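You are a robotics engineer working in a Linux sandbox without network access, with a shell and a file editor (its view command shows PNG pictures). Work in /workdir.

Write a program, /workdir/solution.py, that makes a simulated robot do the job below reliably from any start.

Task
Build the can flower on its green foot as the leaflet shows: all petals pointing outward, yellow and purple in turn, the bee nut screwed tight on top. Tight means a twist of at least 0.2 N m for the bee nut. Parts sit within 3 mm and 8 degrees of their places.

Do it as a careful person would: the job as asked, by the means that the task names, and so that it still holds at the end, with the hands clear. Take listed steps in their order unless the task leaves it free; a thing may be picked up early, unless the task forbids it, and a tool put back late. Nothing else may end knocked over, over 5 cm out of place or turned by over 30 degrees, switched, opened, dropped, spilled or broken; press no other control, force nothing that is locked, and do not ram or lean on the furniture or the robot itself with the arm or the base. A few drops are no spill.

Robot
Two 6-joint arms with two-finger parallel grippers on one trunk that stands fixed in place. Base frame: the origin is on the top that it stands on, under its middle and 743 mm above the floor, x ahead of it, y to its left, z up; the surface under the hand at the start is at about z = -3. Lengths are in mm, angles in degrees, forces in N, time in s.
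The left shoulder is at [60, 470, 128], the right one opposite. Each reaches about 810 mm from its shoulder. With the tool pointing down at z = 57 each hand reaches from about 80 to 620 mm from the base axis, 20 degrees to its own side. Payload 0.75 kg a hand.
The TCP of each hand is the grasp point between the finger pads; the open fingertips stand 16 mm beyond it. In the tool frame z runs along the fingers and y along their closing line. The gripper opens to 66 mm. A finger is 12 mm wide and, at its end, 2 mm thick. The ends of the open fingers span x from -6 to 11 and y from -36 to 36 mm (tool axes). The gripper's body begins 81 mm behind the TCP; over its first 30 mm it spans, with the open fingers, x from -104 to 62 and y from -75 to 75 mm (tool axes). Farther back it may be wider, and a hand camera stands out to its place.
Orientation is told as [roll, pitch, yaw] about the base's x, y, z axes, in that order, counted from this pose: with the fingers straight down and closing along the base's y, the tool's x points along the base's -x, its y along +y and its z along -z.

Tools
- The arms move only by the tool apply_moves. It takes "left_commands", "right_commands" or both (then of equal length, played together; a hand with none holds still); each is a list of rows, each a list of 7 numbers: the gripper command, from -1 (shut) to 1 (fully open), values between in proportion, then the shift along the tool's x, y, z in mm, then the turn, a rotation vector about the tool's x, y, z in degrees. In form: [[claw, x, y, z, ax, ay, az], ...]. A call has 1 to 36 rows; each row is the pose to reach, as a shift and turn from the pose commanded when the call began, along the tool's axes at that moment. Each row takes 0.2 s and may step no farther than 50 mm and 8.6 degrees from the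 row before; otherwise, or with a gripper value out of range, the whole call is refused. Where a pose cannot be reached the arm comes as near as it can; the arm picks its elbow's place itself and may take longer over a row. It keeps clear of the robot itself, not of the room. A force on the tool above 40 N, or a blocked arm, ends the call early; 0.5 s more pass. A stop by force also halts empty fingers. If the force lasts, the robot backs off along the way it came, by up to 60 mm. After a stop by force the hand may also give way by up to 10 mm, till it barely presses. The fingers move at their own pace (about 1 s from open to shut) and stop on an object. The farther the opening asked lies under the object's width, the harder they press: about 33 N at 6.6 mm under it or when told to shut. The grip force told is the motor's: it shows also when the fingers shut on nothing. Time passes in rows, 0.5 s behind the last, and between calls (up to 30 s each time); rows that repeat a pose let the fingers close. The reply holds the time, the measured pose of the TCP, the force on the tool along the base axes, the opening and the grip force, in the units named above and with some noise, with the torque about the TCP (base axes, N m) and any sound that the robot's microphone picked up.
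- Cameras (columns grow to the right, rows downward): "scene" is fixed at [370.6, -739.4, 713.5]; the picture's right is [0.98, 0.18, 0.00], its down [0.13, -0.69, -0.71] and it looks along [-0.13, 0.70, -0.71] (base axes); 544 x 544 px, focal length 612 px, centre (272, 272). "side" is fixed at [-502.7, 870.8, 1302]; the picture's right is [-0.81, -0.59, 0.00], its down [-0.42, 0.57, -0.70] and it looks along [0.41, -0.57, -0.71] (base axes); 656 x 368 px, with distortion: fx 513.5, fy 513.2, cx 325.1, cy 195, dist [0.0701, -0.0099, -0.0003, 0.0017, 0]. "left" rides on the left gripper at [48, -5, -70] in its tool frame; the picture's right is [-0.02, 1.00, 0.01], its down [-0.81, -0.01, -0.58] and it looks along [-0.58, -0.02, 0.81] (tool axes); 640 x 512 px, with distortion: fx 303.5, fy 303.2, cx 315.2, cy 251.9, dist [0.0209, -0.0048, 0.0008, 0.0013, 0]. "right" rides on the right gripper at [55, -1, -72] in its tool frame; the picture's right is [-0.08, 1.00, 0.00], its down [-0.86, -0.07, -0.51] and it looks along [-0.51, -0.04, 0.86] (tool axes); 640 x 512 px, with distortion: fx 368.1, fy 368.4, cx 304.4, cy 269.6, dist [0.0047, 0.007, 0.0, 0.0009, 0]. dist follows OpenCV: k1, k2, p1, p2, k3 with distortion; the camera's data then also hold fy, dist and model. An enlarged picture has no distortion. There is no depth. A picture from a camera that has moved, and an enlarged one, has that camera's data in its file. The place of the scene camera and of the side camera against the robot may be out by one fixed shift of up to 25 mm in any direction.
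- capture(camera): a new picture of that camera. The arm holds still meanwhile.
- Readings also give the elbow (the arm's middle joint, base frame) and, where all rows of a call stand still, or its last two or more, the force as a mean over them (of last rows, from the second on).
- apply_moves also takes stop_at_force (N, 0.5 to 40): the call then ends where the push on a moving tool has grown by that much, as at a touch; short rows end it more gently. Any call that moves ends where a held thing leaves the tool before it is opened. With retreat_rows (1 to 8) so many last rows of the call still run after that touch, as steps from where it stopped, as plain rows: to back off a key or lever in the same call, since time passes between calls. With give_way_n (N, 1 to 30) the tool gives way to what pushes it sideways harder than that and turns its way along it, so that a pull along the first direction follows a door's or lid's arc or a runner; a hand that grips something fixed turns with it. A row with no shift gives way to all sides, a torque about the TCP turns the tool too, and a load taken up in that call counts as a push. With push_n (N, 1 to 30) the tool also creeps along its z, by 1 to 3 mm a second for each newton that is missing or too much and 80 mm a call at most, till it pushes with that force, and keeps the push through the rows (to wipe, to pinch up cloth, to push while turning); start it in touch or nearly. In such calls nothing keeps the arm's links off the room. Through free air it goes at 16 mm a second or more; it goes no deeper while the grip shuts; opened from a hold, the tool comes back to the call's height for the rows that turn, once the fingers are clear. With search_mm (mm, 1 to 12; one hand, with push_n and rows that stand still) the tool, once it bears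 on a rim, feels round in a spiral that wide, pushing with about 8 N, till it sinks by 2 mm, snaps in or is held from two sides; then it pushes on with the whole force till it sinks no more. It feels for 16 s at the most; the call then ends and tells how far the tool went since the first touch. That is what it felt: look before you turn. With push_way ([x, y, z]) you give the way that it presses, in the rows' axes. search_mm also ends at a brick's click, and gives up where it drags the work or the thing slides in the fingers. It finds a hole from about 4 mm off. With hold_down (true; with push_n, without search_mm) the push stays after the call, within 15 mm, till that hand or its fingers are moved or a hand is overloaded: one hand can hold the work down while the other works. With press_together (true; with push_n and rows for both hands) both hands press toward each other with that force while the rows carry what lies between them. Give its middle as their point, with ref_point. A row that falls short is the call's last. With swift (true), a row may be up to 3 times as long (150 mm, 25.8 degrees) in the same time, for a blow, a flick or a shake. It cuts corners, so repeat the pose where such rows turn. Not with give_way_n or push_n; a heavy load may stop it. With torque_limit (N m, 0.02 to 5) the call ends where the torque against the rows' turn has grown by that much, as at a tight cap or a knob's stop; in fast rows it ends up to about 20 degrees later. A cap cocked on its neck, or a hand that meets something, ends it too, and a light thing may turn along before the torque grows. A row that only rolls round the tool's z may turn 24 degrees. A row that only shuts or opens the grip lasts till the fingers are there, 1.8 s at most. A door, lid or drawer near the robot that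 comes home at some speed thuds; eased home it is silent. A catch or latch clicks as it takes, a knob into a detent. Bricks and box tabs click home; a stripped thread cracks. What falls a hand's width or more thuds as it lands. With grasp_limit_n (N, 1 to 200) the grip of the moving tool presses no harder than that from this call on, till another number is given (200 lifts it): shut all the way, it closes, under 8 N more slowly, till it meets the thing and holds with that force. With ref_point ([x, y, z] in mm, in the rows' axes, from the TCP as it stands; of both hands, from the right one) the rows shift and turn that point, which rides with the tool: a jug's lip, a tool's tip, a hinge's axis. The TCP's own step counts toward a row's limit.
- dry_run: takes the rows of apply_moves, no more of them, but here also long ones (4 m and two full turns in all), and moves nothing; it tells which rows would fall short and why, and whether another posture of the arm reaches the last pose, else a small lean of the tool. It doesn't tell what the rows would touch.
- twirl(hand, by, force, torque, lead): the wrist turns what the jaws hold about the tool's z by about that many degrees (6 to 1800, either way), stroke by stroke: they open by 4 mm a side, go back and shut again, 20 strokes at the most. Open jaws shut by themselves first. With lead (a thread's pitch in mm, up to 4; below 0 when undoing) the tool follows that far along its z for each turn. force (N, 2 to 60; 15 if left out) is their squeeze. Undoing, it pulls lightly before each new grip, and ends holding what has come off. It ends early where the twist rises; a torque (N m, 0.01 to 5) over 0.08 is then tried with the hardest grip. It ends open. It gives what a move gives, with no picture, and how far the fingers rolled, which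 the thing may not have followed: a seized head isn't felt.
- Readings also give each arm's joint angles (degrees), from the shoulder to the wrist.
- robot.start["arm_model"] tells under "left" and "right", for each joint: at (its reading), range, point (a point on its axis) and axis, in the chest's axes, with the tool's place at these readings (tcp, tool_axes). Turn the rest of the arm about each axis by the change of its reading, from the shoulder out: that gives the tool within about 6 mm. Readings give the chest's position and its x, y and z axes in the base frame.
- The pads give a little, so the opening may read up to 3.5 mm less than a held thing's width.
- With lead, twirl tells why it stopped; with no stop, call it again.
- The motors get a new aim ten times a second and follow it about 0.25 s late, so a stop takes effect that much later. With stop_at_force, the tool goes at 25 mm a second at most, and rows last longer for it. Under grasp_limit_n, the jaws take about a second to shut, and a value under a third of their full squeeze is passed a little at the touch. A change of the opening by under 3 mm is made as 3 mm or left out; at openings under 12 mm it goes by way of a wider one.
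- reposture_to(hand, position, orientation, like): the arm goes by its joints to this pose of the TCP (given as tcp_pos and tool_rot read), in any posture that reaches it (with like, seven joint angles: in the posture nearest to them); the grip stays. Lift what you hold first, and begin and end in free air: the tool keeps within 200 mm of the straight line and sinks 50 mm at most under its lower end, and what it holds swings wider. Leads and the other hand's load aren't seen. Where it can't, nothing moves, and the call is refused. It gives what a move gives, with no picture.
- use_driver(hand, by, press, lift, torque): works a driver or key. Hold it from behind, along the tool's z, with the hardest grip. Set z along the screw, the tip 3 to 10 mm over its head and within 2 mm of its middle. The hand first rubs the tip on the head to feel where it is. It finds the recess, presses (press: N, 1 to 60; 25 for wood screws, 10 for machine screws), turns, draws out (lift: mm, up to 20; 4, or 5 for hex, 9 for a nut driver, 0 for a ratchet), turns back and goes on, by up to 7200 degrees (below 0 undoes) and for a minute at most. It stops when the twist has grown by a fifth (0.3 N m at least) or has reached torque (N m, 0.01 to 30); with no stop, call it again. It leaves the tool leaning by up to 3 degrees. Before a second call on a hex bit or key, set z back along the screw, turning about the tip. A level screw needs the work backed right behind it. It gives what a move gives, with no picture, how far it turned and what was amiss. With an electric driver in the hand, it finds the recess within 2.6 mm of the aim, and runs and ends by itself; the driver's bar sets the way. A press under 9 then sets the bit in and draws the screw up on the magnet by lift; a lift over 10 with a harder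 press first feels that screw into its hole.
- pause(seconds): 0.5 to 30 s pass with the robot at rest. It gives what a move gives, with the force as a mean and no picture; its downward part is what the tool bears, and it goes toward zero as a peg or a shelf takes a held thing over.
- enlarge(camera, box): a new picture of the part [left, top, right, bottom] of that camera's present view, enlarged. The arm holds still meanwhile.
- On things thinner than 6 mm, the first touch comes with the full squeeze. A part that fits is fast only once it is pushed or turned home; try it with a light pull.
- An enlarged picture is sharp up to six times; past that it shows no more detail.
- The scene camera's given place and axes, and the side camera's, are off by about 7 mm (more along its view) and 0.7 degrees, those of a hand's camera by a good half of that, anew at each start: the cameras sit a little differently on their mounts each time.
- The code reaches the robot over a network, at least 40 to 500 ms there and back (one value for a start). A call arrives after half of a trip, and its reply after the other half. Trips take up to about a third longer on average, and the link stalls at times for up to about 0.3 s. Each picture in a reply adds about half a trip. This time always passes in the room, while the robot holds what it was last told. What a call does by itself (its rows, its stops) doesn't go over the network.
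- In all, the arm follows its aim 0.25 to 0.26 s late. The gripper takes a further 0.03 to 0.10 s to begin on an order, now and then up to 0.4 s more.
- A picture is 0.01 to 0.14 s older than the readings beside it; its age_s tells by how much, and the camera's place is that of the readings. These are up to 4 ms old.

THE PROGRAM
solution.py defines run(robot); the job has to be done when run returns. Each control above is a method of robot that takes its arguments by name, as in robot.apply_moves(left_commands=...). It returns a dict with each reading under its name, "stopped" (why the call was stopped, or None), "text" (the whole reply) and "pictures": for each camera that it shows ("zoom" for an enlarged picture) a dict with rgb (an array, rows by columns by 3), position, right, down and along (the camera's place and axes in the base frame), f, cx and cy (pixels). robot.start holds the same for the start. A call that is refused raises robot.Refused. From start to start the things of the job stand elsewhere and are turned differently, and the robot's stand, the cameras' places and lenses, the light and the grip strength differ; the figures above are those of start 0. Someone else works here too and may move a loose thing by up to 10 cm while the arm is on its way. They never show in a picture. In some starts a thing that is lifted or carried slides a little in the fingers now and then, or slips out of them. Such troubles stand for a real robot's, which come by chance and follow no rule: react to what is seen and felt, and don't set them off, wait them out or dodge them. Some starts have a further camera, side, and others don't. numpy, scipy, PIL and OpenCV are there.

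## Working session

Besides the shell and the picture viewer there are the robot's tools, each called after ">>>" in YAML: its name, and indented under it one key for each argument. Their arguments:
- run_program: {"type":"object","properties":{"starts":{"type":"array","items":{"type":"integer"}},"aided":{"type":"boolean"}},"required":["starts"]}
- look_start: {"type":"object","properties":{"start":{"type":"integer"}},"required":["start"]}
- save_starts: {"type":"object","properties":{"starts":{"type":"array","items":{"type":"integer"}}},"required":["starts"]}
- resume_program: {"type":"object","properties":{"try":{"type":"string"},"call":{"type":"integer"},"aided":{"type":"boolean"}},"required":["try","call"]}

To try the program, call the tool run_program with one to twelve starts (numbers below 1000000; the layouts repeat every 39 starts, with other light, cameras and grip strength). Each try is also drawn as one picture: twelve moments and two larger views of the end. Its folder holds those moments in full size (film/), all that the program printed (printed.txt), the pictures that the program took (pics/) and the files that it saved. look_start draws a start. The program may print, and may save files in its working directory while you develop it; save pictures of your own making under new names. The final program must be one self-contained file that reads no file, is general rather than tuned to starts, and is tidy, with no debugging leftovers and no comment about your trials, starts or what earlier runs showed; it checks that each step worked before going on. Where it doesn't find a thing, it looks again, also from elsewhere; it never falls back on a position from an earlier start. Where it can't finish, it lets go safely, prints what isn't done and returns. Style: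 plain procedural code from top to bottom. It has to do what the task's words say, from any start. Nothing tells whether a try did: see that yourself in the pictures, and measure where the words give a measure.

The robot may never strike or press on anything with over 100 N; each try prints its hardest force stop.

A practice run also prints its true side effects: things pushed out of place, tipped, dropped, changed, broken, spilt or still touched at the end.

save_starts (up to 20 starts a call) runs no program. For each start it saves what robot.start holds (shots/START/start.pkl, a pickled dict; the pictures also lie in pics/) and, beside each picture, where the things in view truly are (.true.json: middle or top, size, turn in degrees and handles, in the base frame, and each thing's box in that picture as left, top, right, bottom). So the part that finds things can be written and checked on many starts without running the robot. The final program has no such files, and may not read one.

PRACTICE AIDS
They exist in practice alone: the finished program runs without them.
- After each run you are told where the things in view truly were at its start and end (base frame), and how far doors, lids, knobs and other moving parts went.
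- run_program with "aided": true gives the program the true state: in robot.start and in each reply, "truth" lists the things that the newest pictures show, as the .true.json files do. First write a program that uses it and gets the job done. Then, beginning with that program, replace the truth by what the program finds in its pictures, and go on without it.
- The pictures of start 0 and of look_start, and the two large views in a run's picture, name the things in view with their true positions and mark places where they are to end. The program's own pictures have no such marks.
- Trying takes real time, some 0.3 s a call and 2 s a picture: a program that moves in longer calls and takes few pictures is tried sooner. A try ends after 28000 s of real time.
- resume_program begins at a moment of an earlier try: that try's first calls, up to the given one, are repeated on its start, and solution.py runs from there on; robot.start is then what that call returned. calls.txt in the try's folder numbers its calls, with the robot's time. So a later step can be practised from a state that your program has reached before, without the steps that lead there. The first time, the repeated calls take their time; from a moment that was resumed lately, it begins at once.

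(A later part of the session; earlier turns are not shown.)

```bash
cd /workdir && cat src/20_shapes.py src/50_fitting.py
```

```text
# ---------------------------------------------------------------- the parts' shapes
# A piece is a convex solid with sampled edges. An edge sample holds its point, its direction, the normals of
# the faces on its two sides, and its sharpness: 1 for a ridge, -1 for a hollow, 0 if it shows only in outline.

STACK = ["bead", "leaves", "bead", "large disc", "spacer", "small disc", "dome", "bee"]
PETAL_OF = {"large disc": "large petal", "small disc": "small petal"}
KIT = {("foot", "green"): 1, ("bead", "green"): 2, ("leaves", "green"): 1, ("large disc", "wood"): 1,
       ("large petal", "purple"): 3, ("large petal", "yellow"): 3, ("spacer", "white"): 1,
       ("small disc", "wood"): 1, ("small petal", "teal"): 6, ("dome", "orange"): 1, ("bee", "brass"): 1}
LARGE_BLADE = [2.2, 3.4, 5.5, 7.7, 10.1, 12.5, 14.75, 16.7, 18.05, 18.7, 18.2, 16.6, 13.4, 8.5, 0]
SMALL_BLADE = [2.2, 3.1, 4.6, 6.3, 8.15, 10.0, 11.7, 13.2, 14.3, 14.7, 14.35, 13.0, 10.55, 6.7, 0]
LEAF_BLADE = [3.0, 4.75, 6.5, 8.15, 9.55, 10.7, 11.5, 11.9, 11.9, 11.45, 10.5, 9.0, 6.95, 4.3, 0]
BLADE_ROOT, BLADE_LENGTH = shift(4, 0, 1.5) @ turn("y", -14), {"large petal": 60, "small petal": 42}


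def circle(radius, height, count, start=0.0):
    angles = np.radians(start) + np.arange(count) * 2 * np.pi / count
    return np.c_[radius * np.cos(angles), radius * np.sin(angles), np.full(count, float(height))]


def between(a, b, spacing):
    count = max(1, int(round(norm(np.subtract(b, a)) / spacing)))
    return np.add(a, np.outer((np.arange(count) + 0.5) / count, np.subtract(b, a)))


def edge_samples(points, ways, first, second, sharp):
    columns = [np.broadcast_to(column, points.shape) for column in (points, ways, first, second)]
    return np.c_[np.hstack(columns), np.full(len(points), float(sharp))]


def turned_piece(profile, sharp=(), painted=True):
    """A round piece, from (radius, height) pairs that run up its outside and then inward."""
    profile = np.array(profile, float)
    normals = unit(np.diff(profile, axis=0)[:, ::-1] * [1, -1])
    edges, skin = [], []
    for i in range(1, len(profile) - 1):
        count = int(np.clip(5 * profile[i, 0], 20, 110))
        hollow = np.linalg.det(normals[i - 1:i + 1]) < -0.5
        edges.append(edge_samples(circle(*profile[i], count), circle(1, 0, count, 90), circle(*normals[i - 1], count),
                                  circle(*normals[i], count), -1 if hollow else i in sharp))
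    for low, high, normal in zip(profile, profile[1:], normals):
        for radius, height in between(low, high, 3.0):
            count = int(2 * radius) + 3
            skin.append(np.c_[circle(radius, height, count), circle(*normal, count)])
        if high[1] - low[1] > 1.4:
            for spot in between(low, high, max(1.1, norm(high - low) / 45)):
                edges.append(edge_samples(circle(*spot, 48), circle(*unit(high - low), 48), circle(*normal, 48, -3.75),
                                          circle(*normal, 48, 3.75), False))
    corners = np.vstack([circle(radius, height, 14) for radius, height in profile])
    return dict(edges=np.vstack(edges), skin=np.vstack(skin), corners=corners, painted=painted)


def blade_piece(pose, length, widths):
    side = np.c_[np.linspace(0, length, len(widths)), widths, np.zeros(len(widths))]
    rim = moved(pose, np.vstack([side, side[-2::-1] * [1, -1, 1]]))
    edges = [edge_samples(between(a, b, 1.6), unit(b - a), pose[:3, 2], -pose[:3, 2], True)
             for a, b in zip(rim, rim[1:])]
    face = np.vstack([np.linspace(spot, spot * [1, -1, 1], int(spot[1] / 1.6) + 1) for spot in side])
    skin = np.c_[moved(pose, face), np.tile(pose[:3, 2], (len(face), 1))]
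    return dict(edges=np.vstack(edges), skin=skin, corners=np.vstack([rim, rim - 0.3 * pose[:3, 2]]), painted=True)


def tab_piece():
    quarters = np.array([[1, 1, 1], [-1, 1, 1], [-1, -1, 1], [1, -1, 1]])
    top, knee, tip = quarters * [4, 1.5, 0], quarters * [4, 1.5, -7.7], quarters * [2.8, 0.3, -9.7]
    walls, slopes = circle(1, 0, 4, 90), circle(0.86, -0.51, 4, 90)
    edges, skin = [], []
    for i in range(4):
        j = (i + 1) % 4
        for a, b, first, second in ((top[j], knee[j], walls[i], walls[j]), (knee[j], tip[j], slopes[i], slopes[j]),
                                    (knee[i], knee[j], walls[i], slopes[i]), (tip[i], tip[j], slopes[i], -UP)):
            edges.append(edge_samples(between(a, b, 1.1), unit(b - a), first, second, False))
        skin.append(np.c_[np.vstack([between(top[i], knee[i], 3), tip[i]]), np.tile(walls[i], (4, 1))])
    return dict(edges=np.vstack(edges), skin=np.vstack(skin), corners=np.vstack([top, knee, tip]), painted=False)


def plate_piece(radius):
    piece = turned_piece([(4.5, 0), (radius - 0.6, 0), (radius, 0.55), (radius, 9.4), (radius - 0.6, 10), (10, 10)])
    for angle in range(0, 360, 60):
        slot = moved(turn("z", angle) @ shift(radius - 8, 0, 10),
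                     [[-4.23, -1.73, 0], [4.23, -1.73, 0], [4.23, 1.73, 0], [-4.23, 1.73, 0]])
        sides = [edge_samples(between(a, b, 1.2), unit(b - a), UP, UP, True) for a, b in zip(slot, slot[[1, 2, 3, 0]])]
        piece["edges"] = np.vstack([piece["edges"], *sides])
    return piece


def bead_piece(radius, height, foot, crown):
    """A bored piece. Foot and crown give the rounding of an end: its ring's radius and depth, and its height."""
    profile = [(3.45, 2), (3.45, 1.05), (4.5, 0), (foot[0], foot[1]), (radius, foot[2]), (radius, height - crown[2]),
               (crown[0], height - crown[1]), (4.5, height), (3.45, height - 1.05), (3.45, height - 2)]
    return turned_piece(profile, sharp=(1, 2, 3, 6, 7, 8))


def design():
    """The pieces of each kind of part at full size."""
    knob = turned_piece([(0, 0), (5.55, 0), (5.88, 0.4), (5.88, 9.5), (5.55, 10), (0, 10)], sharp=(4,))
    leaf = shift(6.8, 0, 1.65) @ turn("y", -10.1)
    hub = turned_piece([(10.5, 10), (10, 10), (10, 21), (9, 22), (4.45, 22), (3.45, 20.95), (3.45, 20)], (3, 4, 5))
    figure = turned_piece([(0, 12.5), (10, 14), (11.5, 18), (11.5, 26), (0, 27)], painted=False)
    return {
        "foot": [turned_piece([(49, 0), (49.75, 0.55), (49.75, 10.8), (49.15, 11.9), (11, 18.4), (0, 18.4)]),
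                 turned_piece([(3.5, 18.4), (2.92, 18.4), (2.92, 151), (1.9, 152.6), (0, 152.6)], painted=False)],
        "tip": [turned_piece([(2.92, -12), (2.92, -1.6), (1.9, 0), (0, 0)], sharp=(2,))],
        "bead": [bead_piece(9, 22, (8.1, 0.9, 3), (8.1, 0.9, 3))],
        "spacer": [bead_piece(10, 14, (9.4, 0.6, 2), (9.4, 0.6, 2))],
        "dome": [bead_piece(14, 12, (13.2, 0, 0.8), (12, 0.95, 3.4))],
        "leaves": [dict(bead_piece(7.95, 12, (7.6, 0.3, 0.9), (7.6, 0.3, 0.9)), painted=False),
                   blade_piece(leaf, 54, LEAF_BLADE), blade_piece(turn("z", 180) @ leaf, 54, LEAF_BLADE)],
        "large disc": [plate_piece(42), hub],
        "small disc": [plate_piece(36), hub],
        "large petal": [knob, tab_piece(), blade_piece(BLADE_ROOT, BLADE_LENGTH["large petal"], LARGE_BLADE)],
        "small petal": [knob, tab_piece(), blade_piece(BLADE_ROOT, BLADE_LENGTH["small petal"], SMALL_BLADE)],
        "bee": [turned_piece([(3, 0), (12.3, 0), (12.85, 1), (12.85, 10.9), (12.55, 12), (0, 12)], sharp=(1, 4)),
                dict(figure, edges=np.zeros((0, 13)))]}


def planes_of(corners):
    return np.unique(ConvexHull(corners).equations.round(4), axis=0)


def build_shapes(scale):
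    WORLD["scale"] = scale
    for kind, pieces in design().items():
        corners = [piece["corners"] * scale for piece in pieces]
        hull = np.vstack(corners)
        shape = dict(corners=corners, planes=[planes_of(points) for points in corners], height=hull[:, 2].max(),
                     middle=(hull.min(0) + hull.max(0)) / 2, hull=hull[ConvexHull(hull).vertices])
        shape["radius"] = norm(hull - shape["middle"], axis=1).max()
        for name in ("edges", "skin"):
            shape[name] = np.vstack([piece[name] for piece in pieces])
            shape[name][:, :3] *= scale
            shape[name + " piece"] = np.repeat(range(len(pieces)), [len(piece[name]) for piece in pieces])
        shape["painted"] = np.array([piece["painted"] for piece in pieces])[shape["skin piece"]]
        shape["period"] = 360 if "petal" in kind else 60 if "disc" in kind else 180 if kind == "leaves" else 0
        shape["rests"] = {name: shift(z=-moved(pose, hull)[:, 2].min()) @ pose for name, pose in leanings(kind).items()}
        SHAPES[kind] = shape


def leanings(kind):
    """The ways in which a part can lie on the table."""
    upright, over = np.eye(4), turn("x", 180)
    if "petal" in kind:
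        nod, rise, flop = (22.6, 17.8, 5.1) if kind == "large petal" else (26.2, 16.7, 1.9)
        return {"upright": turn("y", nod), "on its tab": upright, "over": turn("y", -flop) @ over,
                "left side": turn("y", -rise) @ turn("x", -90), "right side": turn("y", -rise) @ turn("x", 90)}
    if "disc" in kind:
        return {"upright": upright, "over": turn("x", 160 if kind == "large disc" else 156)}
    lying = {"bead": ["side"], "spacer": ["side"], "dome": ["side", "over"], "bee": ["side"], "leaves": ["over"]}
    return {"upright": upright, **{name: over if name == "over" else turn("x", 90) for name in lying.get(kind, [])}}


# ---------------------------------------------------------------- finding a part's pose in a picture

GOOD_FIT = 0.55


def facing_edges(shape, eye):
    """Which edge samples show from this place in the part's frame, unless something is in front."""
    edges = shape["edges"]
    first, second = (np.einsum("ij,ij->i", eye - edges[:, :3], edges[:, i:i + 3]) > 0 for i in (6, 9))
    return np.flatnonzero(np.where(edges[:, 12] < 0, first & second, (first != second) | (first & (edges[:, 12] > 0))))


def behind(points, eye, planes, margin=0.0):
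    """Which points a convex solid hides from the eye."""
    slope = (eye - points) @ planes[:, :3].T
    crossing = (margin - points @ planes[:, :3].T - planes[:, 3]) / np.where(slope == 0, 1e-9, slope)
    return np.where(slope < 0, crossing, 0).max(1, initial=0) < np.where(slope >= 0, crossing, 1).min(1, initial=1)


def hand_screens(hand, tool, gap, part=None):
    """What the hand and its load put in the camera's way, as (pose, planes)."""
    screens, load = [(tool, planes_of(corners)) for corners in finger_solids(gap)], ARMS[hand]["load"]
    if load and load is not part:
        screens += [(tool @ inv(load["grasp"]), planes) for planes in SHAPES[load["kind"]]["planes"]]
    return screens


def part_screens(place, part=None):
    """What stands in a camera's way near a place, as (pose, planes)."""
    fingers = [(tool_pose(hand), planes_of(corners)) for hand in offering_hands() for corners in finger_solids(finger_gap(hand))]
    return fingers + [(near["pose"], planes) for near in parts_that_are("loose", "built")
                      if near is not part and norm((middle_of(near) - place)[:2]) < 100
                      for planes in SHAPES[near["kind"]]["planes"]]


def screens_in(picture, place, part=None):
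    tool = pose_at(picture["hand"], picture["joints"])
    return hand_screens(picture["hand"], tool, picture["gap"], part) + part_screens(place, part)


def unscreened(points, eye, screens, margin=0.3):
    free = np.ones(len(points), bool)
    for pose, planes in screens:
        back = inv(pose)
        free[free] = ~behind(moved(back, points[free]), moved(back, eye), planes, margin)
    return free


def middle_of(part):
    return moved(part["pose"], SHAPES[part["kind"]]["middle"])


def seen_edges(picture, kind, pose, screens):
    """The edge samples that the picture shows, and their share of those that face the camera."""
    shape, camera = SHAPES[kind], camera_of(picture)
    eye = moved(inv(pose), camera[:3, 3])
    chosen = facing_edges(shape, eye)
    for piece, planes in enumerate(shape["planes"]):
        chosen = chosen[(shape["edges piece"][chosen] == piece) | ~behind(shape["edges"][chosen, :3], eye, planes, -0.05)]
    points = moved(pose, shape["edges"][chosen, :3])
    shown = inside(picture, pixels(picture, moved(inv(camera), points))) & unscreened(points, camera[:3, 3], screens)
    return shape["edges"][chosen[shown]], shown.sum() / max(len(shown), 1)


def drawn_edges(picture, local, edges):
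    """The pixels of edge samples, and the edges' normals in the picture."""
    spots = pixels(picture, moved(local, edges[:, :3]))
    ways = unit(pixels(picture, moved(local, edges[:, :3] + 0.1 * edges[:, 3:6])) - spots)
    return spots, ways[:, ::-1] * [-1, 1]


def contrasts(picture, spots, normals, reach):
    """The strength of an edge of the right direction at each offset along the normals."""
    step = max(0.5, reach / 20)
    offsets = np.arange(-int(reach / step) - 2, int(reach / step) + 3) * step
    grid = spots[:, None] + normals[:, None] * offsets[:, None]
    left, middle, right = (cv2.remap(picture["rgb"], np.float32(grid + side * normals[:, None, ::-1] * [-1.5, 1.5]),
                                     None, cv2.INTER_LINEAR, borderMode=cv2.BORDER_REPLICATE) for side in (-1, 0, 1))
    mean = (left + middle + right) / 3
    across = norm(mean[:, 2:] - mean[:, :-2], axis=2) / min(2 * step, 3)
    return offsets[1:-1], np.maximum(across - norm(left - right, axis=2)[:, 1:-1] / 3, 0)


def nearest_edges(picture, spots, normals, reach):
    """How far along each normal the picture's edge lies, and whether there is one."""
    offsets, strength = contrasts(picture, spots, normals, reach)
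    before, at, after = strength[:, :-2], strength[:, 1:-1], strength[:, 2:]
    peaks = at * (at >= before) * (at > after) * (at > 1.5)
    best = np.arange(len(spots)), (np.sqrt(peaks) * np.exp(-1.2 * (offsets[1:-1] / reach) ** 2)).argmax(1)
    fine = 0.5 * (before - after)[best] / np.minimum((before - 2 * at + after)[best], -1e-6)
    return offsets[1:-1][best[1]] + np.clip(fine, -1, 1) * (offsets[1] - offsets[0]), peaks[best] > 0


def edge_slopes(picture, local, edges, normals):
    """How many pixels each edge moves for a shift or a turn in the part's own frame."""
    points = moved(local, edges[:, :3])
    pull = np.c_[normals, -(normals * points[:, :2]).sum(1) / points[:, 2]] * picture["focal"] / points[:, 2:]
    pull = pull @ local[:3, :3]
    return np.c_[pull, np.radians(np.cross(edges[:, :3], pull))]


def slide_onto_edges(picture, local, edges, reach, depth):
    """Shifts a pose in the camera's frame to where most of its edges meet edges of the picture."""
    spots, normals = drawn_edges(picture, local, edges)
    ray = moved(local, edges[:, :3]).mean(0)
    per_mm = picture["focal"] / ray[2]
    steps = np.linspace(-reach, reach, 2 * int(min(reach * per_mm / 1.5, 12)) + 3)
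    shifts = np.array(list(itertools.product(steps, steps, np.linspace(-depth, depth, 5))))
    shifts = shifts * [1, 1, 0] + shifts[:, 2:] * unit(ray)
    travels = shifts @ local[:3, :3] @ edge_slopes(picture, local, edges, normals)[:, :3].T
    offsets, strength = contrasts(picture, spots, normals, np.abs(travels).max())
    strength = cv2.GaussianBlur(strength / (strength + 8), (3, 1), 0.6)
    cells = np.round((travels - offsets[0]) / (offsets[1] - offsets[0])).astype(int)
    return shift(*shifts[strength[np.arange(len(edges)), cells].sum(1).argmax()]) @ local


def fit_pose(picture, kind, pose, screens=(), reach=2.0, slack=(8.0, 8.0)):
    """Fits a part's edges to the picture. Slack tells how many mm and degrees the given pose may be off."""
    camera = camera_of(picture)
    prior = local = inv(camera) @ pose
    stiffness = np.diag(np.repeat(slack, 6 // len(slack)) ** -2.0)
    per_mm = picture["focal"] / max(moved(local, SHAPES[kind]["middle"])[2], 40)
    widest = max(3.0, per_mm * min(reach, SHAPES[kind]["radius"] / 20))
    for turn_number, window in enumerate([*np.geomspace(widest, 2.5, 7), 2.5, 2.5]):
        if turn_number % 4 == 0:
            edges, shown = seen_edges(picture, kind, camera @ local, screens)
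            if len(edges) < 20:
                return dict(kind=kind, pose=pose, score=0.0, shown=0.0)
        if turn_number == 0:
            local = slide_onto_edges(picture, local, edges[::1 + len(edges) // 160], reach, slack[0] / 2)
        spots, normals = drawn_edges(picture, local, edges)
        gaps, found = nearest_edges(picture, spots, normals, window)
        slopes, step = edge_slopes(picture, local, edges, normals), np.zeros(6)
        for width in window / np.array([1, 2, 3.5]):
            weights = found / (1 + ((gaps - slopes @ step) / width) ** 2) ** 2 * 1200 / len(edges) / window ** 2
            knowledge = slopes.T @ (slopes * weights[:, None])
            step = np.linalg.solve(knowledge + stiffness, slopes.T @ (weights * gaps) + stiffness @ six_of(inv(local) @ prior))
        local = local @ nudge(step)
    score = np.mean(found & (np.abs(gaps - slopes @ step) < max(0.8, 0.1 * per_mm)))
    return dict(kind=kind, pose=camera @ local, local=local, score=score, shown=shown, hand=picture["hand"],
                joints=picture["joints"], scale=WORLD["scale"], doubt=inv(knowledge + stiffness))


def paint_share(picture, sighting, colour, screens):
    """The share of a part's painted surface that shows this colour, glare left out."""
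    shape, local = SHAPES[sighting["kind"]], sighting["local"]
    skin, eye = shape["skin"][shape["painted"]], inv(local)[:3, 3]
    skin = skin[np.einsum("ij,ij->i", unit(eye - skin[:, :3]), skin[:, 3:]) > 0.3]
    spots = pixels(picture, moved(local, skin[:, :3]))
    spots = spots[inside(picture, spots) & unscreened(moved(sighting["pose"], skin[:, :3]), camera_of(picture)[:3, 3], screens)]
    right = values_at(colour_mask(picture, colour), spots)
    glare = ~right & (values_at(picture["rgb"], spots).max(1, initial=0) > 205) & (values_at(tones(picture)[1], spots) < 0.3)
    return right.sum() / (3 + np.sum(~glare))


def turned_rests(kind, rests):
    """The given poses, each turned about the vertical in fine steps."""
    period, step = SHAPES[kind]["period"], min(20.0, 300 / SHAPES[kind]["radius"])
    return [turn("z", angle) @ rest for rest in rests
            for angle in np.arange(0, max(period, 1) if abs(rest[2, 2]) > 0.9999 else 360, step)]


def likely_poses(picture, kind, patch, place, rests, count):
    """The best of the given ways to lie near a place, by coarse edges and by a patch of the part's colour."""
    shape, camera = SHAPES[kind], camera_of(picture)
    back = inv(camera)
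    cell = max(0.5, shape["radius"] / 42)
    shrink = min(1.0, moved(back, place)[2] / picture["focal"] / cell)
    small = dict(focal=picture["focal"] * shrink, centre=(picture["centre"] + 0.5) * shrink - 0.5)
    corner = pixels(small, moved(back, place)) - 64
    small["centre"] = small["centre"] - corner
    rgb, paint = (cv2.warpAffine(cv2.resize(image, None, fx=shrink, fy=shrink, interpolation=cv2.INTER_AREA),
                                 np.c_[np.eye(2), -corner], (128, 128), borderMode=cv2.BORDER_REPLICATE)
                  for image in (picture["rgb"], np.float32(patch)))
    slope = (cv2.Sobel(rgb, -1, 1, 0) + 1j * cv2.Sobel(rgb, -1, 0, 1)) / 8
    grain = (slope ** 2).sum(2) / ((np.abs(slope) ** 2).sum(2) + 60)
    waves = np.fft.fftfreq(128) ** 2
    grain, paint = np.fft.fft2(grain) * np.exp(-16 * (waves + waves[:, None])), np.fft.fft2(paint)
    skin, ranked = shape["skin"][shape["painted"]], []
    for rest in rests:
        local = back @ shift(*(place - moved(rest, shape["middle"]))[:2], WORLD["table"]) @ rest
        eye = inv(local)[:3, 3]
        spots, normals = drawn_edges(small, local, shape["edges"][facing_edges(shape, eye)])
        facing = np.maximum(np.einsum("ij,ij->i", unit(eye - skin[:, :3]), skin[:, 3:]), 0)
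        match = 0
        for seen, where, weights in ((grain, spots, (normals @ [1, 1j]) ** 2 / len(spots)),
                                     (paint, pixels(small, moved(local, skin[:, :3])), 0.3 * facing / (facing.sum() + 1e-6))):
            pattern = np.zeros((128, 128), np.complex64)
            np.add.at(pattern, tuple(np.round(where[:, ::-1]).astype(int).T % 128), weights)
            match = match + seen * np.fft.fft2(pattern).conj()
        match = np.fft.ifft2(match).real
        way = wrap(np.array(np.unravel_index(match.argmax(), match.shape))[::-1], 128)
        middle = moved(camera @ local, shape["middle"])
        target = on_level(picture, pixels(picture, moved(back, middle)) + way / shrink, middle[2] - WORLD["table"])[0]
        ranked.append((match.max(), shift(*target - middle) @ camera @ local))
    chosen = []
    for _, pose in sorted(ranked, key=lambda entry: -entry[0]):
        if len(chosen) < count and all(np.trace(pose[:3, :3].T @ taken[:3, :3]) < 2.94 for taken in chosen):
            chosen.append(pose)
    return chosen


def right_way_round(picture, sighting):
    """Tells the two faces of a fallen nut apart: the one with the bee is full of sharp edges."""
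    over = shift(z=NUT_HEIGHT * WORLD["scale"]) @ turn("x", 180)
    near, far = sorted((sighting["local"], sighting["local"] @ over), key=lambda local: -inv(local)[2, 3])
    figure, face, core, bore = (
        covered(picture, [moved(camera_of(picture) @ near, WORLD["scale"] * np.r_[circle(r, NUT_HEIGHT, 24), circle(r, z, 24)])])
        for r, z in ((9.5, NUT_HEIGHT + 10), (14, NUT_HEIGHT), (11, NUT_HEIGHT), (5, NUT_HEIGHT)))
    per_mm = picture["focal"] / near[2, 3]
    busy = (steepness(picture) * per_mm > 0.35) & figure & (core | ~face) & ~bore & ~finger_mask(picture)
    local = near if busy.sum() > 22 * per_mm ** 2 else far
    return dict(sighting, local=local, pose=camera_of(picture) @ local)


def best_fit(picture, kind, colour, poses, part=None, **options):
    """The best fit from these poses, if it is good and shows the colour. A known part may do without by fitting well."""
    screens, best = screens_in(picture, poses[0][:3, 3], part), None
    for pose in poses:
        sighting = fit_pose(picture, kind, pose, screens, **options)
        if 0.33 < sighting["score"]:
            again = fit_pose(picture, kind, sighting["pose"], screens, **dict(options, reach=1.2))
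            sighting = again if again["score"] > sighting["score"] - 0.03 else sighting
        better = sighting["score"] > (best["score"] if best else GOOD_FIT)
        if better and (not colour or part and sighting["score"] > 0.78 or paint_share(picture, sighting, colour, screens) > 0.35):
            best = dict(sighting, colour=colour)
            if best["score"] > 0.85:
                break
    if best and colour == "brass" and (best["pose"][2, 2] < 0.9 or 9 < lowest_point(best) < 22 and WORLD["surveyed"]):
        return right_way_round(picture, best)
    return best


def ways_to_lie(kind, thorough):
    """The poses in which a part is looked for: the common ones, or the rare ones and any slant."""
    rests = SHAPES[kind]["rests"]
    if not thorough:
        return turned_rests(kind, rests.values() if "petal" in kind else [rests["upright"]])
    slants = [turn("y", pitch) @ turn("x", roll) for pitch in (-40, -12, 15) for roll in range(15, 360, 30)]
    if "petal" not in kind:
        slants = [*list(rests.values())[1:], turn("x", 20), turn("x", 45), turn("x", 135)]
    return turned_rests(kind, [shift(z=-moved(pose, SHAPES[kind]["hull"])[:, 2].min()) @ pose for pose in slants])
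```

```bash
cd /workdir && cat src/85_nut.py src/90_job.py
```

```text
# ---------------------------------------------------------------- the bee nut

NUT_HEIGHT, NUT_GAP, BEE_WIDTH, PITCH = 12.0, 36.0, 20.5, 1.0
PRESS = 22.0
# Twists in N m as the wrist reads them. That counts its friction too, so it has to show twice what is asked.
SEATED, TIGHT = 0.12, 0.40


def upright_grasp(height):
    return shift(z=height * WORLD["scale"]) @ grasp_of(0, *LEANS[0])


def stroke_for(hand, grasp, top):
    """The longest run of yaws, clockwise, through which the hand can turn the nut on a rod with this top."""
    yaws, tree, free = np.arange(0, -720, -10), obstacles(), True
    for rise in (14, -9):
        tools = np.array([shift(*top + UP * rise) @ turn("z", yaw) @ grasp for yaw in yaws])
        joints = joints_for(hand, tools)
        middles, radii = arm_balls(hand, tools, NUT_GAP)
        free &= (joint_room(joints) > 3) & (ball_room(middles, radii, tree, 12.0)[:, radii > 15].min(1) > 4)
    free[1:] &= np.abs(np.diff(joints, axis=0)).max(1) < 30
    return max((run[1:] for run in np.split(yaws, np.flatnonzero(~free))), key=len)


def turning_hands(top, least, height=GRIPS["bee"][1]):
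    """The hands that can turn the nut by at least so many tens of degrees in one stroke."""
    return [hand for hand in HANDS if len(stroke_for(hand, upright_grasp(height), top)) >= least]


def nut_can_be_turned(top):
    return bool(turning_hands(top, 19, height=30))


def foot_move():
    """A short, free slide of the foot to where the nut can be turned, if there is one."""
    others = cKDTree(np.vstack([WORLD["fixed"], *map(part_cloud, parts_that_are("loose"))])[:, :2], balanced_tree=False)
    pose, toward = foot()["pose"], bearing(ARMS[nearer_hand()]["shoulder"] - rod_top())
    least = min(others.query(pose[:2, 3])[0] - 2, 62)
    for distance, aside in itertools.product(range(20, 141, 15), (0, -25, 25, -50, 50)):
        way = circle(distance, 0, 1, toward + aside)[0]
        if others.query(between(pose[:3, 3], pose[:3, 3] + way, 5)[:, :2])[0].min() > least \
                and nut_can_be_turned(rod_top() + way - 10 * unit(way)):
            return plan(dict(foot()), [dict(pose=shift(*way) @ pose, rises=(0.0,), cost=0.0)], regrasp=False)
    return None


def slide_foot(hand, grasp, place):
    """Draws the foot, which is too heavy to lift, over the table by its rod."""
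    ARMS[hand]["gap"] = LOOKING_GAP
    look_at_flower(hand, foot()["pose"] @ grasp, foot())
    take_hold(hand, foot(), grasp)
    goal = shift(*(place["pose"] - foot()["pose"])[:2, 3]) @ tool_pose(hand)
    try:
        glide(hand, goal, step=3, free=False)
        glide(hand, shift(*-np.clip(miss_of(hand, goal, FINGERTIP)[:2], -25, 25)) @ goal, step=3, free=False)
    finally:
        let_go(hand, foot(), "built")
    foot()["pose"] = levelled("foot", foot()["pose"])
    look_at_flower(hand, foot()["pose"] @ grasp, foot())


def screw(hand, start, angles, force, point=FINGERTIP):
    """Turns a tool pose clockwise by these angles about a point of the tool, which bears down with a force in N.

    Tells the twist that this takes at the end.
    """
    axis = shift(*moved(start, point))
    path = joints_for(hand, [axis @ shift(z=-PITCH * angle / 360) @ turn("z", -angle) @ inv(axis) @ start for angle in angles])
    heights = np.array([moved(pose_at(hand, path[0] + step), point)[2] for step in np.eye(7, 6)])
    bearing_down = np.degrees(heights[6] - heights[:6]) / 1000 / STIFFNESS
    follow(hand, path + np.outer(force, bearing_down), rest=0, free=False, swift=True)
    return LINK["last"][hand + "_ft_torque"][2]


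def start_nut(hand, bee):
    """Sets the nut on the rod and turns it till it has caught, which a light pull tells."""
    yaws = stroke_for(hand, bee["grasp"], rod_top())
    if len(yaws) < 10:
        raise Setback("there is no room to turn the nut")
    look_at_rod(hand, shift(*rod_top()) @ turn("z", yaws[0]) @ bee["grasp"])
    approach(hand, bee, shift(*rod_top()) @ turn("z", yaws[0]))
    mouth, point = hover(hand, bee, shift(*rod_top()) @ turn("z", yaws[0]), np.zeros(3))
    for depth in (1.5, 3.5):
        dip(hand, shift(z=-depth) @ mouth, point, free=False)
    start, angles = tool_pose(hand), yaws[0] - yaws
    screw(hand, start, angles, 2.0, point)
    if dip(hand, shift(z=4) @ tool_pose(hand), point, free=False) > -2.6 or miss_of(hand, mouth, point)[2] > 2:
        screw(hand, start, angles[::-2], 0.0, point)
        glide(hand, shift(z=14) @ tool_pose(hand), step=5)
        raise Setback("the nut has not caught")
    bee.update(state="built", level=len(stacked()), pose=aligned(tool_pose(hand) @ inv(bee.pop("grasp")), UP))
    bee["rise"], ARMS[hand]["load"] = (bee["pose"] - foot()["pose"])[2, 3] - seat_height(bee["level"]), None
    set_gap(hand, NUT_GAP)
    glide(hand, shift(z=30) @ tool_pose(hand), rest=0)


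def look_at_nut(hand, bee):
    """Measures where the nut is on the rod, and so where the flower stands."""
    seen = look_at(hand, bee, 6.0) and bee["pose"][2, 2] > 0.999
    if seen:
        bee["rise"] = (bee["pose"] - foot()["pose"])[2, 3] - seat_height(bee["level"])
        follow_anchor(bee)
    return seen


def grip_nut(hand, bee, yaw, grasp):
    """Shuts the fingers, which stand open round the nut, on it."""
    goal = shift(*bee["pose"][:3, 3]) @ turn("z", yaw) @ grasp
    glide(hand, goal, step=4)
    settle(hand, goal, FINGERTIP, 0.7)
    if abs(miss_of(hand, goal, FINGERTIP)[2]) > 1.5:
        dip(hand, goal, FINGERTIP)
    set_gap(hand, 0)


def run_nut_down(hand, bee, yaws, grasp):
    """Turns the nut by its rim, stroke by stroke, till it meets the domed bead."""
    for _ in range(3600 // (yaws[0] - yaws[-1])):
        grip_nut(hand, bee, yaws[0], grasp)
        start, angles = tool_pose(hand), yaws[0] - yaws[1::2]
        for piece in np.array_split(angles, 1 if bee["rise"] > 3 else len(angles) // 3):
            seated = screw(hand, start, piece, 0.5) > SEATED
            if seated:
                break
        set_gap(hand, NUT_GAP)
        screw(hand, start, np.linspace(piece[-1], 0, piece[-1] // 20 + 2), 0.0)
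        if not look_at_nut(hand, bee):
            raise Setback("the nut is not seen")
        if seated and bee["rise"] < 3.5:
            return


def tighten(hand, bee, yaws):
    """Twists the nut home by its bee. The fingertips bear on its top, which keeps the foot from turning along."""
    grasp = upright_grasp(NUT_HEIGHT + 3)
    for yaw in yaws[:-9:6]:
        grip_nut(hand, bee, yaw, grasp)
        if finger_gap(hand) < BEE_WIDTH * WORLD["scale"]:
            set_gap(hand, finger_gap(hand) + 4)
            dip(hand, shift(z=-6) @ tool_pose(hand), FINGERTIP, free=False)
            set_gap(hand, 0)
            start, press = tool_pose(hand), PRESS % 4
            while press < PRESS and LINK["last"][hand + "_ft_force"][2] < PRESS + 4:
                press += 4
                screw(hand, start, np.zeros(2), [press - 2, press])
            for angle in range(6, 91, 6):
                bee["twist"] = max(bee["twist"], screw(hand, start, [angle - 3, angle], press))
                if bee["twist"] >= TIGHT or finger_gap(hand) > BEE_WIDTH * WORLD["scale"] + 1:
                    break
            return
        set_gap(hand, NUT_GAP)


def screw_nut(bee):
    """Screws the nut, which has caught, down and tight."""
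    grasp = upright_grasp(GRIPS["bee"][1])
    hand = max(HANDS, key=lambda hand: len(stroke_for(hand, grasp, rod_top())) - norm(tool_pose(hand)[:3, 3] - rod_top()) / 80)
    yaws = stroke_for(hand, grasp, rod_top())
    if len(yaws) < 10:
        raise Setback("there is no room to turn the nut")
    ARMS[hand]["gap"] = NUT_GAP
    travel(hand, joints_for(hand, shift(*bee["pose"][:3, 3] + 30 * UP) @ turn("z", yaws[0]) @ grasp))
    if not look_at_nut(hand, bee):
        look_at_flower(hand, tool_pose(hand), anchor())
        if not go_and_look(hand, tool_pose(hand), bee) or bee["pose"][2, 2] < 0.999:
            lose(bee)
        raise Setback("the nut is not seen well")
    settle(hand, shift(*bee["pose"][:3, 3] + 30 * UP) @ turn("z", yaws[0]) @ grasp, FINGERTIP, 1.5)
    try:
        run_nut_down(hand, bee, yaws, grasp)
        tighten(hand, bee, yaws)
    finally:
        set_gap(hand, NUT_GAP)
        glide(hand, shift(z=35) @ tool_pose(hand), step=7)
    look_at_nut(hand, bee)




# ---------------------------------------------------------------- the job

ORDER = ["foot"] + STACK[:4] + 6 * ["large petal"] + STACK[4:6] + 6 * ["small petal"] + STACK[6:]
PATIENCE = 40


def kinds_due():
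    """The kinds of the parts that the flower still lacks, in the leaflet's order."""
    due = list(ORDER)
    for part in parts_that_are("built"):
        if part["kind"] in due:
            due.remove(part["kind"])
    return due


def goals_for(part):
    return slot_goals(part) if "petal" in part["kind"] else rod_goals(len(stacked()))


def is_awkward(part):
    """Whether this is a petal that does not lie upright, or is not held by its knob."""
    if "petal" in part["kind"] and part["state"] == "held":
        return by_blade(part["grasp"]) or moved(part["grasp"], FINGERTIP)[2] < 0
    return "petal" in part["kind"] and part["pose"][2, 2] < 0.6


def in_the_way(part):
    """Whether the flower will spread over this part, or hem it in, before its turn comes."""
    kind, pose = part["kind"], part["pose"]
    if kind == kinds_due()[0] or part["removals"] > 1 or norm((pose - foot()["pose"])[:2, 3]) > 220:
        return False
    level = max(level + ("petal" in kind) for level, ring in enumerate(STACK) if kind in (ring, PETAL_OF.get(ring)))
    flower = flower_to_come(level)
    if cKDTree(np.vstack(flower)[:, :2], balanced_tree=False).query(part_cloud(part)[::5, :2])[0].min() < 8:
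        return True
    grasps, own = grasps_for(kind)
    return start_costs(part, grasps, own, flower).min() > start_costs(part, grasps, own).min() + 2.5


def free_of_flower(part):
    return obstacles(part, [circle(radius, 0, 90) + foot()["pose"][:3, 3] - 30 * UP for radius in (50, 80, 110)])


def next_move():
    """The part to deal with now, and its next move. Parts in the way go first, then those that lie awkwardly."""
    kind = kinds_due()[0]
    if not parts_that_are("held") and kind in ("leaves", "large disc"):
        for part in filter(in_the_way, parts_that_are("loose")):
            move = plan(part, table_places(part, free_of_flower(part)), regrasp=False)
            if move:
                return part, move
    if not parts_that_are("held") and len(stacked()) < 3 and not nut_can_be_turned(rod_top()):
        move = foot_move()
        if move:
            return foot(), move
    if not parts_that_are("held") and "petal" in kind:
        share_out_slots(parts_that_are("loose", kind=kind))
    parts = parts_that_are("held") or sorted(parts_that_are("loose", kind=kind), key=lambda part: (
        len(part["failed"]) // 3, not is_awkward(part), norm((part["pose"] - foot()["pose"])[:2, 3]) / 200 - part["effort"]))
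    for part in parts:
        move = plan(part, goals_for(part) + (meeting_places(part) if is_awkward(part) else []))
        if move:
            return part, move
        part["setbacks"] += 3
    for near in parts_that_are("loose") if not parts_that_are("held") else ():
        if near["kind"] != kind and near["removals"] < 2 and norm(middle_of(near) - middle_of(parts[0])) < 90:
            move = plan(near, table_places(near, free_of_flower(near)), regrasp=False)
            if move:
                return near, move
    if parts[0]["state"] == "loose" and parts[0]["setbacks"] > 14:
        lose(parts[0])
    raise Setback(f"there is no way to get a {kind} to its place")


def carry_out(part, move):
    """Makes one move with a part. If that fails, moves like it become dearer."""
    hand, place = move["hand"], move["place"]
    part["failed"].append((hand, (part if part["state"] == "loose" else place)["pose"] @ move["grasp"]))
    part["setbacks"] = part["setbacks"] + 1 if part["state"] == "held" else 0
    if part["state"] == "loose":
        pick(hand, part, move["grasp"])
    elif part["kind"] == "foot":
        slide_foot(hand, move["grasp"], place)
    elif "taker" in place:
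        hand_over(hand, part, place)
    elif "slot" in place:
        plant(hand, part, place)
    elif "level" in place and part["kind"] == "bee":
        start_nut(hand, part)
    elif "level" in place:
        thread(hand, part, place)
    else:
        put_down(hand, part, place)
    part["failed"].pop()


def note_slip(hand):
    """Books that a part has left the fingers. Right over its place, it may have dropped into it."""
    part = ARMS[hand]["load"]
    tool, pose = let_go(hand, part, "lost"), part["pose"]
    for place in goals_for(part) if part["kind"] == kinds_due()[0] else ():
        if norm((place["pose"] - pose)[:2, 3]) < 6 and angle_between(place["pose"][:3, 0], pose[:3, 0]) < 7.5:
            part.update(state="built", pose=place["pose"], slot=place.get("slot"), level=place.get("level"))
            return confirm(hand, part, tool)
    raise Setback(f"the {part['kind']} has slipped out of the fingers")


def unchecked_petals():
    """The petals of the highest disc that have not been seen in place since the last part was added."""
    count = len(parts_that_are("built"))
    return [petal for petal in parts_that_are("built", kind=PETAL_OF.get(anchor()["kind"], "none")) if petal["checked"] < count]


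def take_step():
    """Does the next thing that is to be done."""
    kind = (kinds_due() + [None])[0]
    for hand in HANDS:
        part = ARMS[hand]["load"]
        if part and has_slipped(hand):
            return note_slip(hand)
        if part and (part["kind"] != kind or part["setbacks"] > 3):
            part["removals"] += 1
            return set_aside(hand, free_of_flower(part))
    if not kind and stacked()[-1]["twist"] < TIGHT:
        return screw_nut(stacked()[-1])
    if kind in ("spacer", "small disc", "dome", None) and unchecked_petals():
        return inspect(unchecked_petals())
    for sort in wanted() if not parts_that_are("held") else ():
        if sort not in WORLD["sought"] or sort[0] == kind and not parts_that_are("loose", kind=kind):
            return search(sort)
    if kind == "foot":
        part = parts_that_are("loose", kind=kind)[0]
        return part.update(state="built", pose=levelled(kind, part["pose"]))
    return carry_out(*next_move())


def work_left():
    """What is still to be done, in words."""
    if kinds_due():
        return kinds_due() + ["tightening the nut"]
    return ["tightening the nut"] * (stacked()[-1]["twist"] < TIGHT) or ["the last check"] * bool(unchecked_petals())


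def build_flower():
    least, idle = len(work_left()), 0
    while work_left() and idle < PATIENCE:
        attempt(take_step)
        least, idle = min(least, len(work_left())), idle + 1 if len(work_left()) >= least else 0


def clear_hands():
    """Lays down what is still held, and parks the hands."""
    for hand in 3 * HANDS:
        if ARMS[hand]["load"]:
            attempt(set_aside, hand, free_of_flower(ARMS[hand]["load"]))
    for hand in HANDS:
        attempt(travel, hand, PARKED)


def run(robot):
    begin(robot)
    survey()
    build_flower()
    clear_hands()
    if work_left():
        print(f"Not done: {', '.join(work_left())}.")
    else:
        print(f"The flower is built; the wrist read {stacked()[-1]['twist']} N m at the nut.")
```

```bash
cd /workdir && cat src/80_handling.py
```

```text
# ---------------------------------------------------------------- taking parts, and putting them in their places

def lose(part):
    part["state"] = "lost"
    raise Setback(f"the {part['kind']} is not where it was")


def reach_for(hand, goal, depth):
    """Brings the open fingers down round a part, which stands in between them by this depth."""
    above = poised(hand, goal, FINGERTIP, 4.0)
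    travel(hand, joints_for(hand, above @ shift(z=-depth - 18)), rest=0)
    for back, across in ((depth, 1.5), (0, 0.8)):
        glide(hand, above @ shift(z=-back), step=6)
        settle(hand, above @ shift(z=-back), FINGERTIP, across)
    for tolerance in (0.9, 1.1, 1.4, 1.4):
        if abs(dip(hand, goal, FINGERTIP)) < tolerance:
            break


def take_hold(hand, part, grasp, play=PLAY):
    ARMS[hand]["gap"] = grip_width(part["kind"]) + play
    reach_for(hand, part["pose"] @ grasp, 22 if part["kind"] == "bee" else 9)
    part["grasp"] = inv(part["pose"]) @ tool_pose(hand)
    part["grasp"] = part["grasp"] @ shift(y=moved(inv(part["grasp"]), moved(grasp, FINGERTIP))[1])
    set_gap(hand, 0)


def has_slipped(hand):
    part = ARMS[hand]["load"]
    return not by_blade(part["grasp"]) and finger_gap(hand) < max(3.0, grip_width(part["kind"]) - 7)


def pick(hand, part, grasp):
    """Takes a loose part, if the grasp still suits it after a last look, lifts it, and sees how it is held."""
    kind, planned, cost = part["kind"], dict(part), start_costs(part, grasp[None], 0)[HANDS.index(hand), 0]
    ARMS[hand]["gap"] = max(LOOKING_GAP, grip_width(kind) + 2 * PLAY)
    if not go_and_look(hand, part["pose"] @ grasp, part):
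        lose(part)
    if not same_part(part, planned, 8) or start_costs(part, grasp[None], 0)[HANDS.index(hand), 0] > cost + 3:
        return
    take_hold(hand, part, grasp)
    part["state"], ARMS[hand]["load"] = "held", part
    part.pop("seat", None)
    glide(hand, shift(z=20) @ tool_pose(hand), step=6)
    if has_slipped(hand) or not look_in_hand(hand):
        raise Setback(f"the {kind} is not held well")


def draw_back(hand, part, distance=25):
    """Opens the fingers a little and draws them back from a part."""
    tool, ARMS[hand]["load"] = tool_pose(hand), None
    set_gap(hand, grip_width(part["kind"]) + PLAY)
    attempt(glide, hand, tool @ shift(z=-distance), step=7, rest=0, free=False)


def let_go(hand, part, state):
    """Leaves a part where it is. Tells the tool's pose at that."""
    tool = tool_pose(hand)
    part.update(state=state, pose=tool @ inv(part.pop("grasp")))
    draw_back(hand, part)
    return tool


def hand_over(hand, petal, place):
    """Holds a petal up by its blade or its tab, and lets the other hand take it by its knob."""
    kind, taker = petal["kind"], place["taker"]
    travel(hand, joints_for(hand, place["pose"] @ petal["grasp"]))
    if not look_in_hand(hand):
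        raise Setback(f"the {kind} is not seen in the hand")
    holder, grasp, ARMS[taker]["gap"] = hand, petal["grasp"], LOOKING_GAP
    petal.update(state="loose", pose=tool_pose(hand) @ inv(grasp))
    try:
        for _ in range(2):
            move = plan(petal, [dict(goal, hands=[taker]) for goal in slot_goals(petal)], regrasp=False)
            if not move or not go_and_look(taker, petal["pose"] @ move["grasp"], petal):
                raise Setback(f"the {kind} cannot be handed over there")
        take_hold(taker, petal, move["grasp"], 2 * PLAY)
        if abs(finger_gap(taker) - grip_width(kind)) > 3.5:
            raise Setback(f"the other hand has missed the {kind}")
        holder, grasp = taker, petal["grasp"]
    finally:
        petal.update(state="held", grasp=grasp)
        ARMS[holder]["load"] = petal
        draw_back(other(holder), petal, 45)
    petal["setbacks"] = 0
    look_in_hand(taker)


def put_down(hand, part, place):
    """Sets a part on the table for a new grasp."""
    goal = shift(z=place["rises"][0]) @ place["pose"] @ part["grasp"]
    travel(hand, joints_for(hand, shift(z=19) @ goal))
    look_in_hand(hand)
    goal = shift(z=place["rises"][0]) @ place["pose"] @ part["grasp"]
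    above = poised(hand, goal, FINGERTIP, 8.0)
    glide(hand, above, step=6)
    settle(hand, above, FINGERTIP, 3.0)
    for rise in (2.5, 0.0, -1.5):
        short = dip(hand, shift(z=rise) @ goal, FINGERTIP, free=False)
        if short > 3 or short + rise < 1:
            break
    let_go(hand, part, "loose")
    part["pose"] = shift(z=-lowest_point(part)) @ part["pose"]


def set_aside(hand, tree):
    """Lays what the hand holds on a free spot, if need be just as it hangs in the fingers."""
    part = ARMS[hand]["load"]
    places = table_places(part, tree)
    for spot, yaw in itertools.product(free_spots(part, tree), range(0, 360, 60)):
        pose = turn("z", yaw) @ turn("y", 180) @ inv(part["grasp"])
        lowest = min(moved(pose, SHAPES[part["kind"]]["hull"])[:, 2].min(), -FINGERTIP[2] - 2)
        places.append(dict(pose=shift(*spot, WORLD["table"] - lowest) @ pose, rises=(1.0, 20.0), cost=20.0))
    move = plan(part, places, regrasp=False)
    if not move:
        raise Setback(f"there is no place for the {part['kind']}")
    put_down(hand, part, move["place"])


def follow_anchor(part):
    """Lets the rest of the flower follow the pose of its foot or of one of its discs."""
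    rings = [foot()] + stacked()
    heights = [0.0] + [seat_height(ring["level"]) + ring["rise"] for ring in rings[1:]]
    base = part["pose"][:3, 3] - UP * heights[[ring is part for ring in rings].index(True)]
    for ring, height in zip(rings, heights):
        ring["pose"] = frame(ring["pose"][:3, :3], base + UP * height)
    for petal in parts_that_are("built"):
        if "petal" in petal["kind"]:
            petal["pose"] = slot_pose(disc_for(petal), petal["slot"])


def find_flower(hand):
    """Looks for the flower round the place where it stood."""
    part = anchor()
    kind, known = part["kind"], part["pose"]
    rest = shift(z=-WORLD["table"]) @ known
    for joints in overviews(hand, known[:3, 3]):
        travel(hand, joints)
        wide = take_picture(hand)
        for patch in patches(~grown(~grown(colour_mask(wide, part["colour"]), 6), 6), 1000)[:3]:
            place = on_level(wide, outline_of(patch), rest[2, 3] + 10).mean(0)
            guess = likely_poses(wide, kind, patch, place, turned_rests(kind, [rest]), 1)[0]
            part["pose"] = guess = twisted_like(kind, guess, known)
            follow_anchor(part)
            found = look_at(hand, part)
            part["pose"] = part["pose"] if found else known
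            follow_anchor(part)
            if found:
                return True
    return False


def look_at_flower(hand, near, part, points=None):
    """Measures by its foot or a disc where the flower stands now, and how that disc is turned."""
    before = part["pose"]
    if not go_and_look(hand, near, part, points):
        raise Setback("the flower has been moved" if find_flower(hand) else "the flower is not seen")
    follow_anchor(part)
    if norm(six_of(inv(before) @ part["pose"]) * [1, 1, 1, 0, 0, 0.6]) > 8:
        raise Setback("the flower has been moved")


def look_at_rod(hand, near):
    """Measures where the flower stands now, and then from close by where the tip of its rod is."""
    look_at_flower(hand, near, anchor())
    tip = dict(kind="tip", pose=shift(*rod_top()))
    travel(hand, close_views(hand, near, foot(), circle(4, 0, 12) + rod_top())[0])
    picture = zoom_on(hand, part_cloud(tip), 6.0)
    sighting = fit_pose(picture, "tip", tip["pose"], screens_in(picture, rod_top(), foot()), 3.0, (2.0, 0.1))
    if sighting["score"] > 0.6:
        top = on_level(picture, pixels(picture, sighting["local"][:3, 3]), rod_top()[2] - WORLD["table"])[0]
        ray = top - camera_of(picture)[:3, 3]
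        doubt = np.eye(2) + 5 * np.outer(ray[:2], ray[:2]) / ray[2] ** 2
        foot()["pose"] = shift(*np.linalg.solve(doubt, (top - rod_top())[:2])) @ foot()["pose"]
        follow_anchor(foot())


def approach(hand, part, pose):
    """Carries a part to just over a pose, and sees there how it is held."""
    before = part["grasp"]
    for rise, aside in ((0, 0), (20, 20), (20, -20), (30, 0), (60, 0)):
        view = shift(z=16 + rise) @ pose @ before @ shift(y=aside)
        if not rise or joint_room(joints_for(hand, view)) > 0 and clearances(hand, [view], obstacles())[0] > 3:
            travel(hand, joints_for(hand, view), rest=1)
            if look_in_hand(hand):
                break
    else:
        raise Setback(f"the {part['kind']} is not seen in the hand")
    if norm(six_of(inv(before) @ part["grasp"]) * [1, 1, 1, 0.4, 0.4, 0.4]) > 4:
        raise Setback(f"the {part['kind']} has slid in the fingers")


def hover(hand, part, pose, lead):
    """Poises the held part's leading point over where a pose puts it. After some misses it tries a little aside."""
    tries = len(part["failed"])
    pose = shift(*circle(1.0 * (tries > 2 and tries % 2), 0, 1, 60 * tries)[0]) @ pose
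    point = moved(inv(part["grasp"]), lead)
    above = poised(hand, pose @ part["grasp"], point, 7.0)
    glide(hand, above, step=2.5)
    settle(hand, above, point, 0.5)
    return pose @ part["grasp"], point


def enter(hand, part, pose, lead):
    """Lowers the held part's leading point into the mouth where a pose puts it."""
    mouth, point = hover(hand, part, pose, lead)
    if all(dip(hand, shift(z=-depth) @ mouth, point, free=False) > depth - 3 for depth in (4.5, 6.0)):
        glide(hand, shift(z=14) @ mouth, step=5)
        raise Setback(f"the {part['kind']} did not go in")


def thread(hand, part, place):
    """Slides a part down the rod, as far as the hand can follow it."""
    over_rod = shift(z=place["rises"][-1] - 10) @ place["pose"] @ part["grasp"]
    look_at_rod(hand, over_rod)
    seat = frame(place["pose"][:3, :3], foot()["pose"][:3, 3] + UP * seat_height(place["level"]))
    mouth = frame(seat[:3, :3], rod_top())
    approach(hand, part, mouth)
    enter(hand, part, mouth, np.zeros(3))
    tree, rise = obstacles(), 0.0
    while rise < place["rises"][0] and ease(hand, [shift(z=rise) @ seat @ part["grasp"]], finger_gap(hand) + PLAY, tree)[0] < 0.5:
        rise += 2
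    glide(hand, shift(z=rise) @ seat @ part["grasp"], step=7, free=False)
    part["level"] = place["level"]
    near, part["pose"] = let_go(hand, part, "built"), seat
    confirm(hand, part, near)


def plant(hand, petal, place):
    """Pushes a petal's tab into a slot of its disc."""
    disc = disc_for(petal)
    rim = moved(disc["pose"], circle(SLOT_RADIUS[disc["kind"]] + 6, PLATE_HEIGHT + 1, 18))
    look_at_flower(hand, place["pose"] @ petal["grasp"], disc, np.vstack([rim, moved(place["pose"], circle(6, 1, 10))]))
    tab = SHAPES[petal["kind"]]["hull"][:, 2].min()
    approach(hand, petal, shift(z=-tab) @ aligned(slot_pose(disc, place["slot"]), UP + disc["pose"][:3, 2]))
    look_past_fingers(hand, disc)
    seat = aligned(slot_pose(disc, place["slot"]), UP + disc["pose"][:3, 2])
    enter(hand, petal, shift(z=-tab) @ seat, UP * tab)
    glide(hand, shift(z=-0.7) @ seat @ petal["grasp"], step=3, free=False)
    look_in_hand(hand)
    goal, point = seat @ petal["grasp"], moved(inv(petal["grasp"]), UP * tab)
    for least in (1.0, 2.5):
        if least < miss_of(hand, goal, point)[2] < 6:
            dip(hand, shift(z=-1.5) @ goal, point, free=False)
    miss = miss_of(hand, goal, point)
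    if norm(miss[:2]) > 5 or miss[2] > 3.5:
        glide(hand, shift(z=18) @ tool_pose(hand), step=5)
        raise Setback(f"the {petal['kind']} has missed its slot")
    true_up(hand, disc)
    petal["slot"] = place["slot"]
    near = let_go(hand, petal, "built")
    follow_anchor(disc)
    confirm(hand, petal, near)


def true_up(hand, disc):
    """Turns a disc that has crept round the rod back, by the petal that the hand holds in it."""
    swing = np.clip(wrap(disc_yaw(disc["kind"]) - bearing(disc["pose"][:3, 0]), 60), -8, 8)
    if abs(swing) > 4:
        turned = disc["pose"] @ turn("z", swing)
        glide(hand, turned @ inv(disc["pose"]) @ tool_pose(hand), step=1, free=False)
        disc["pose"] = turned


def confirm(hand, part, near):
    """Looks whether a part sits in its place on the flower. If not, it is booked as loose or as lost."""
    seat, ARMS[hand]["gap"] = part["pose"], LOOKING_GAP
    allowed = [4, 2, 7] if "petal" in part["kind"] else [8, 80, 15]
    for joints in close_views(hand, near, part):
        travel(hand, joints)
        if look_at(hand, part):
            error = six_of(inv(seat) @ part["pose"])
            if np.less([norm(error[:2]), abs(error[2]), norm(error[3:5])], allowed).all():
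                part["checked"] = len(parts_that_are("built"))
                return
    part.update(state="lost" if part["pose"] is seat else "loose", seat=seat)
    look_at_flower(hand, over_flower(hand), anchor())
    raise Setback(f"the {part['kind']} is not seen in its place")


def nearer_hand():
    return min(HANDS, key=lambda hand: norm(rod_top() - ARMS[hand]["shoulder"]))


def over_flower(hand):
    """A tool pose from which the camera looks down on the flower."""
    return shift(*rod_top()) @ turn("z", bearing(rod_top() - ARMS[hand]["shoulder"])) @ turn("y", 160) @ turn("z", 150)


def inspect(petals):
    """Looks whether these petals, all of one disc, still sit in their slots."""
    hand = nearer_hand()
    ARMS[hand]["gap"] = FULL_GAP
    look_at_flower(hand, over_flower(hand), anchor(), np.vstack([part_cloud(petal)[::20] for petal in petals]))
    for petal in petals:
        confirm(hand, petal, over_flower(hand))
```

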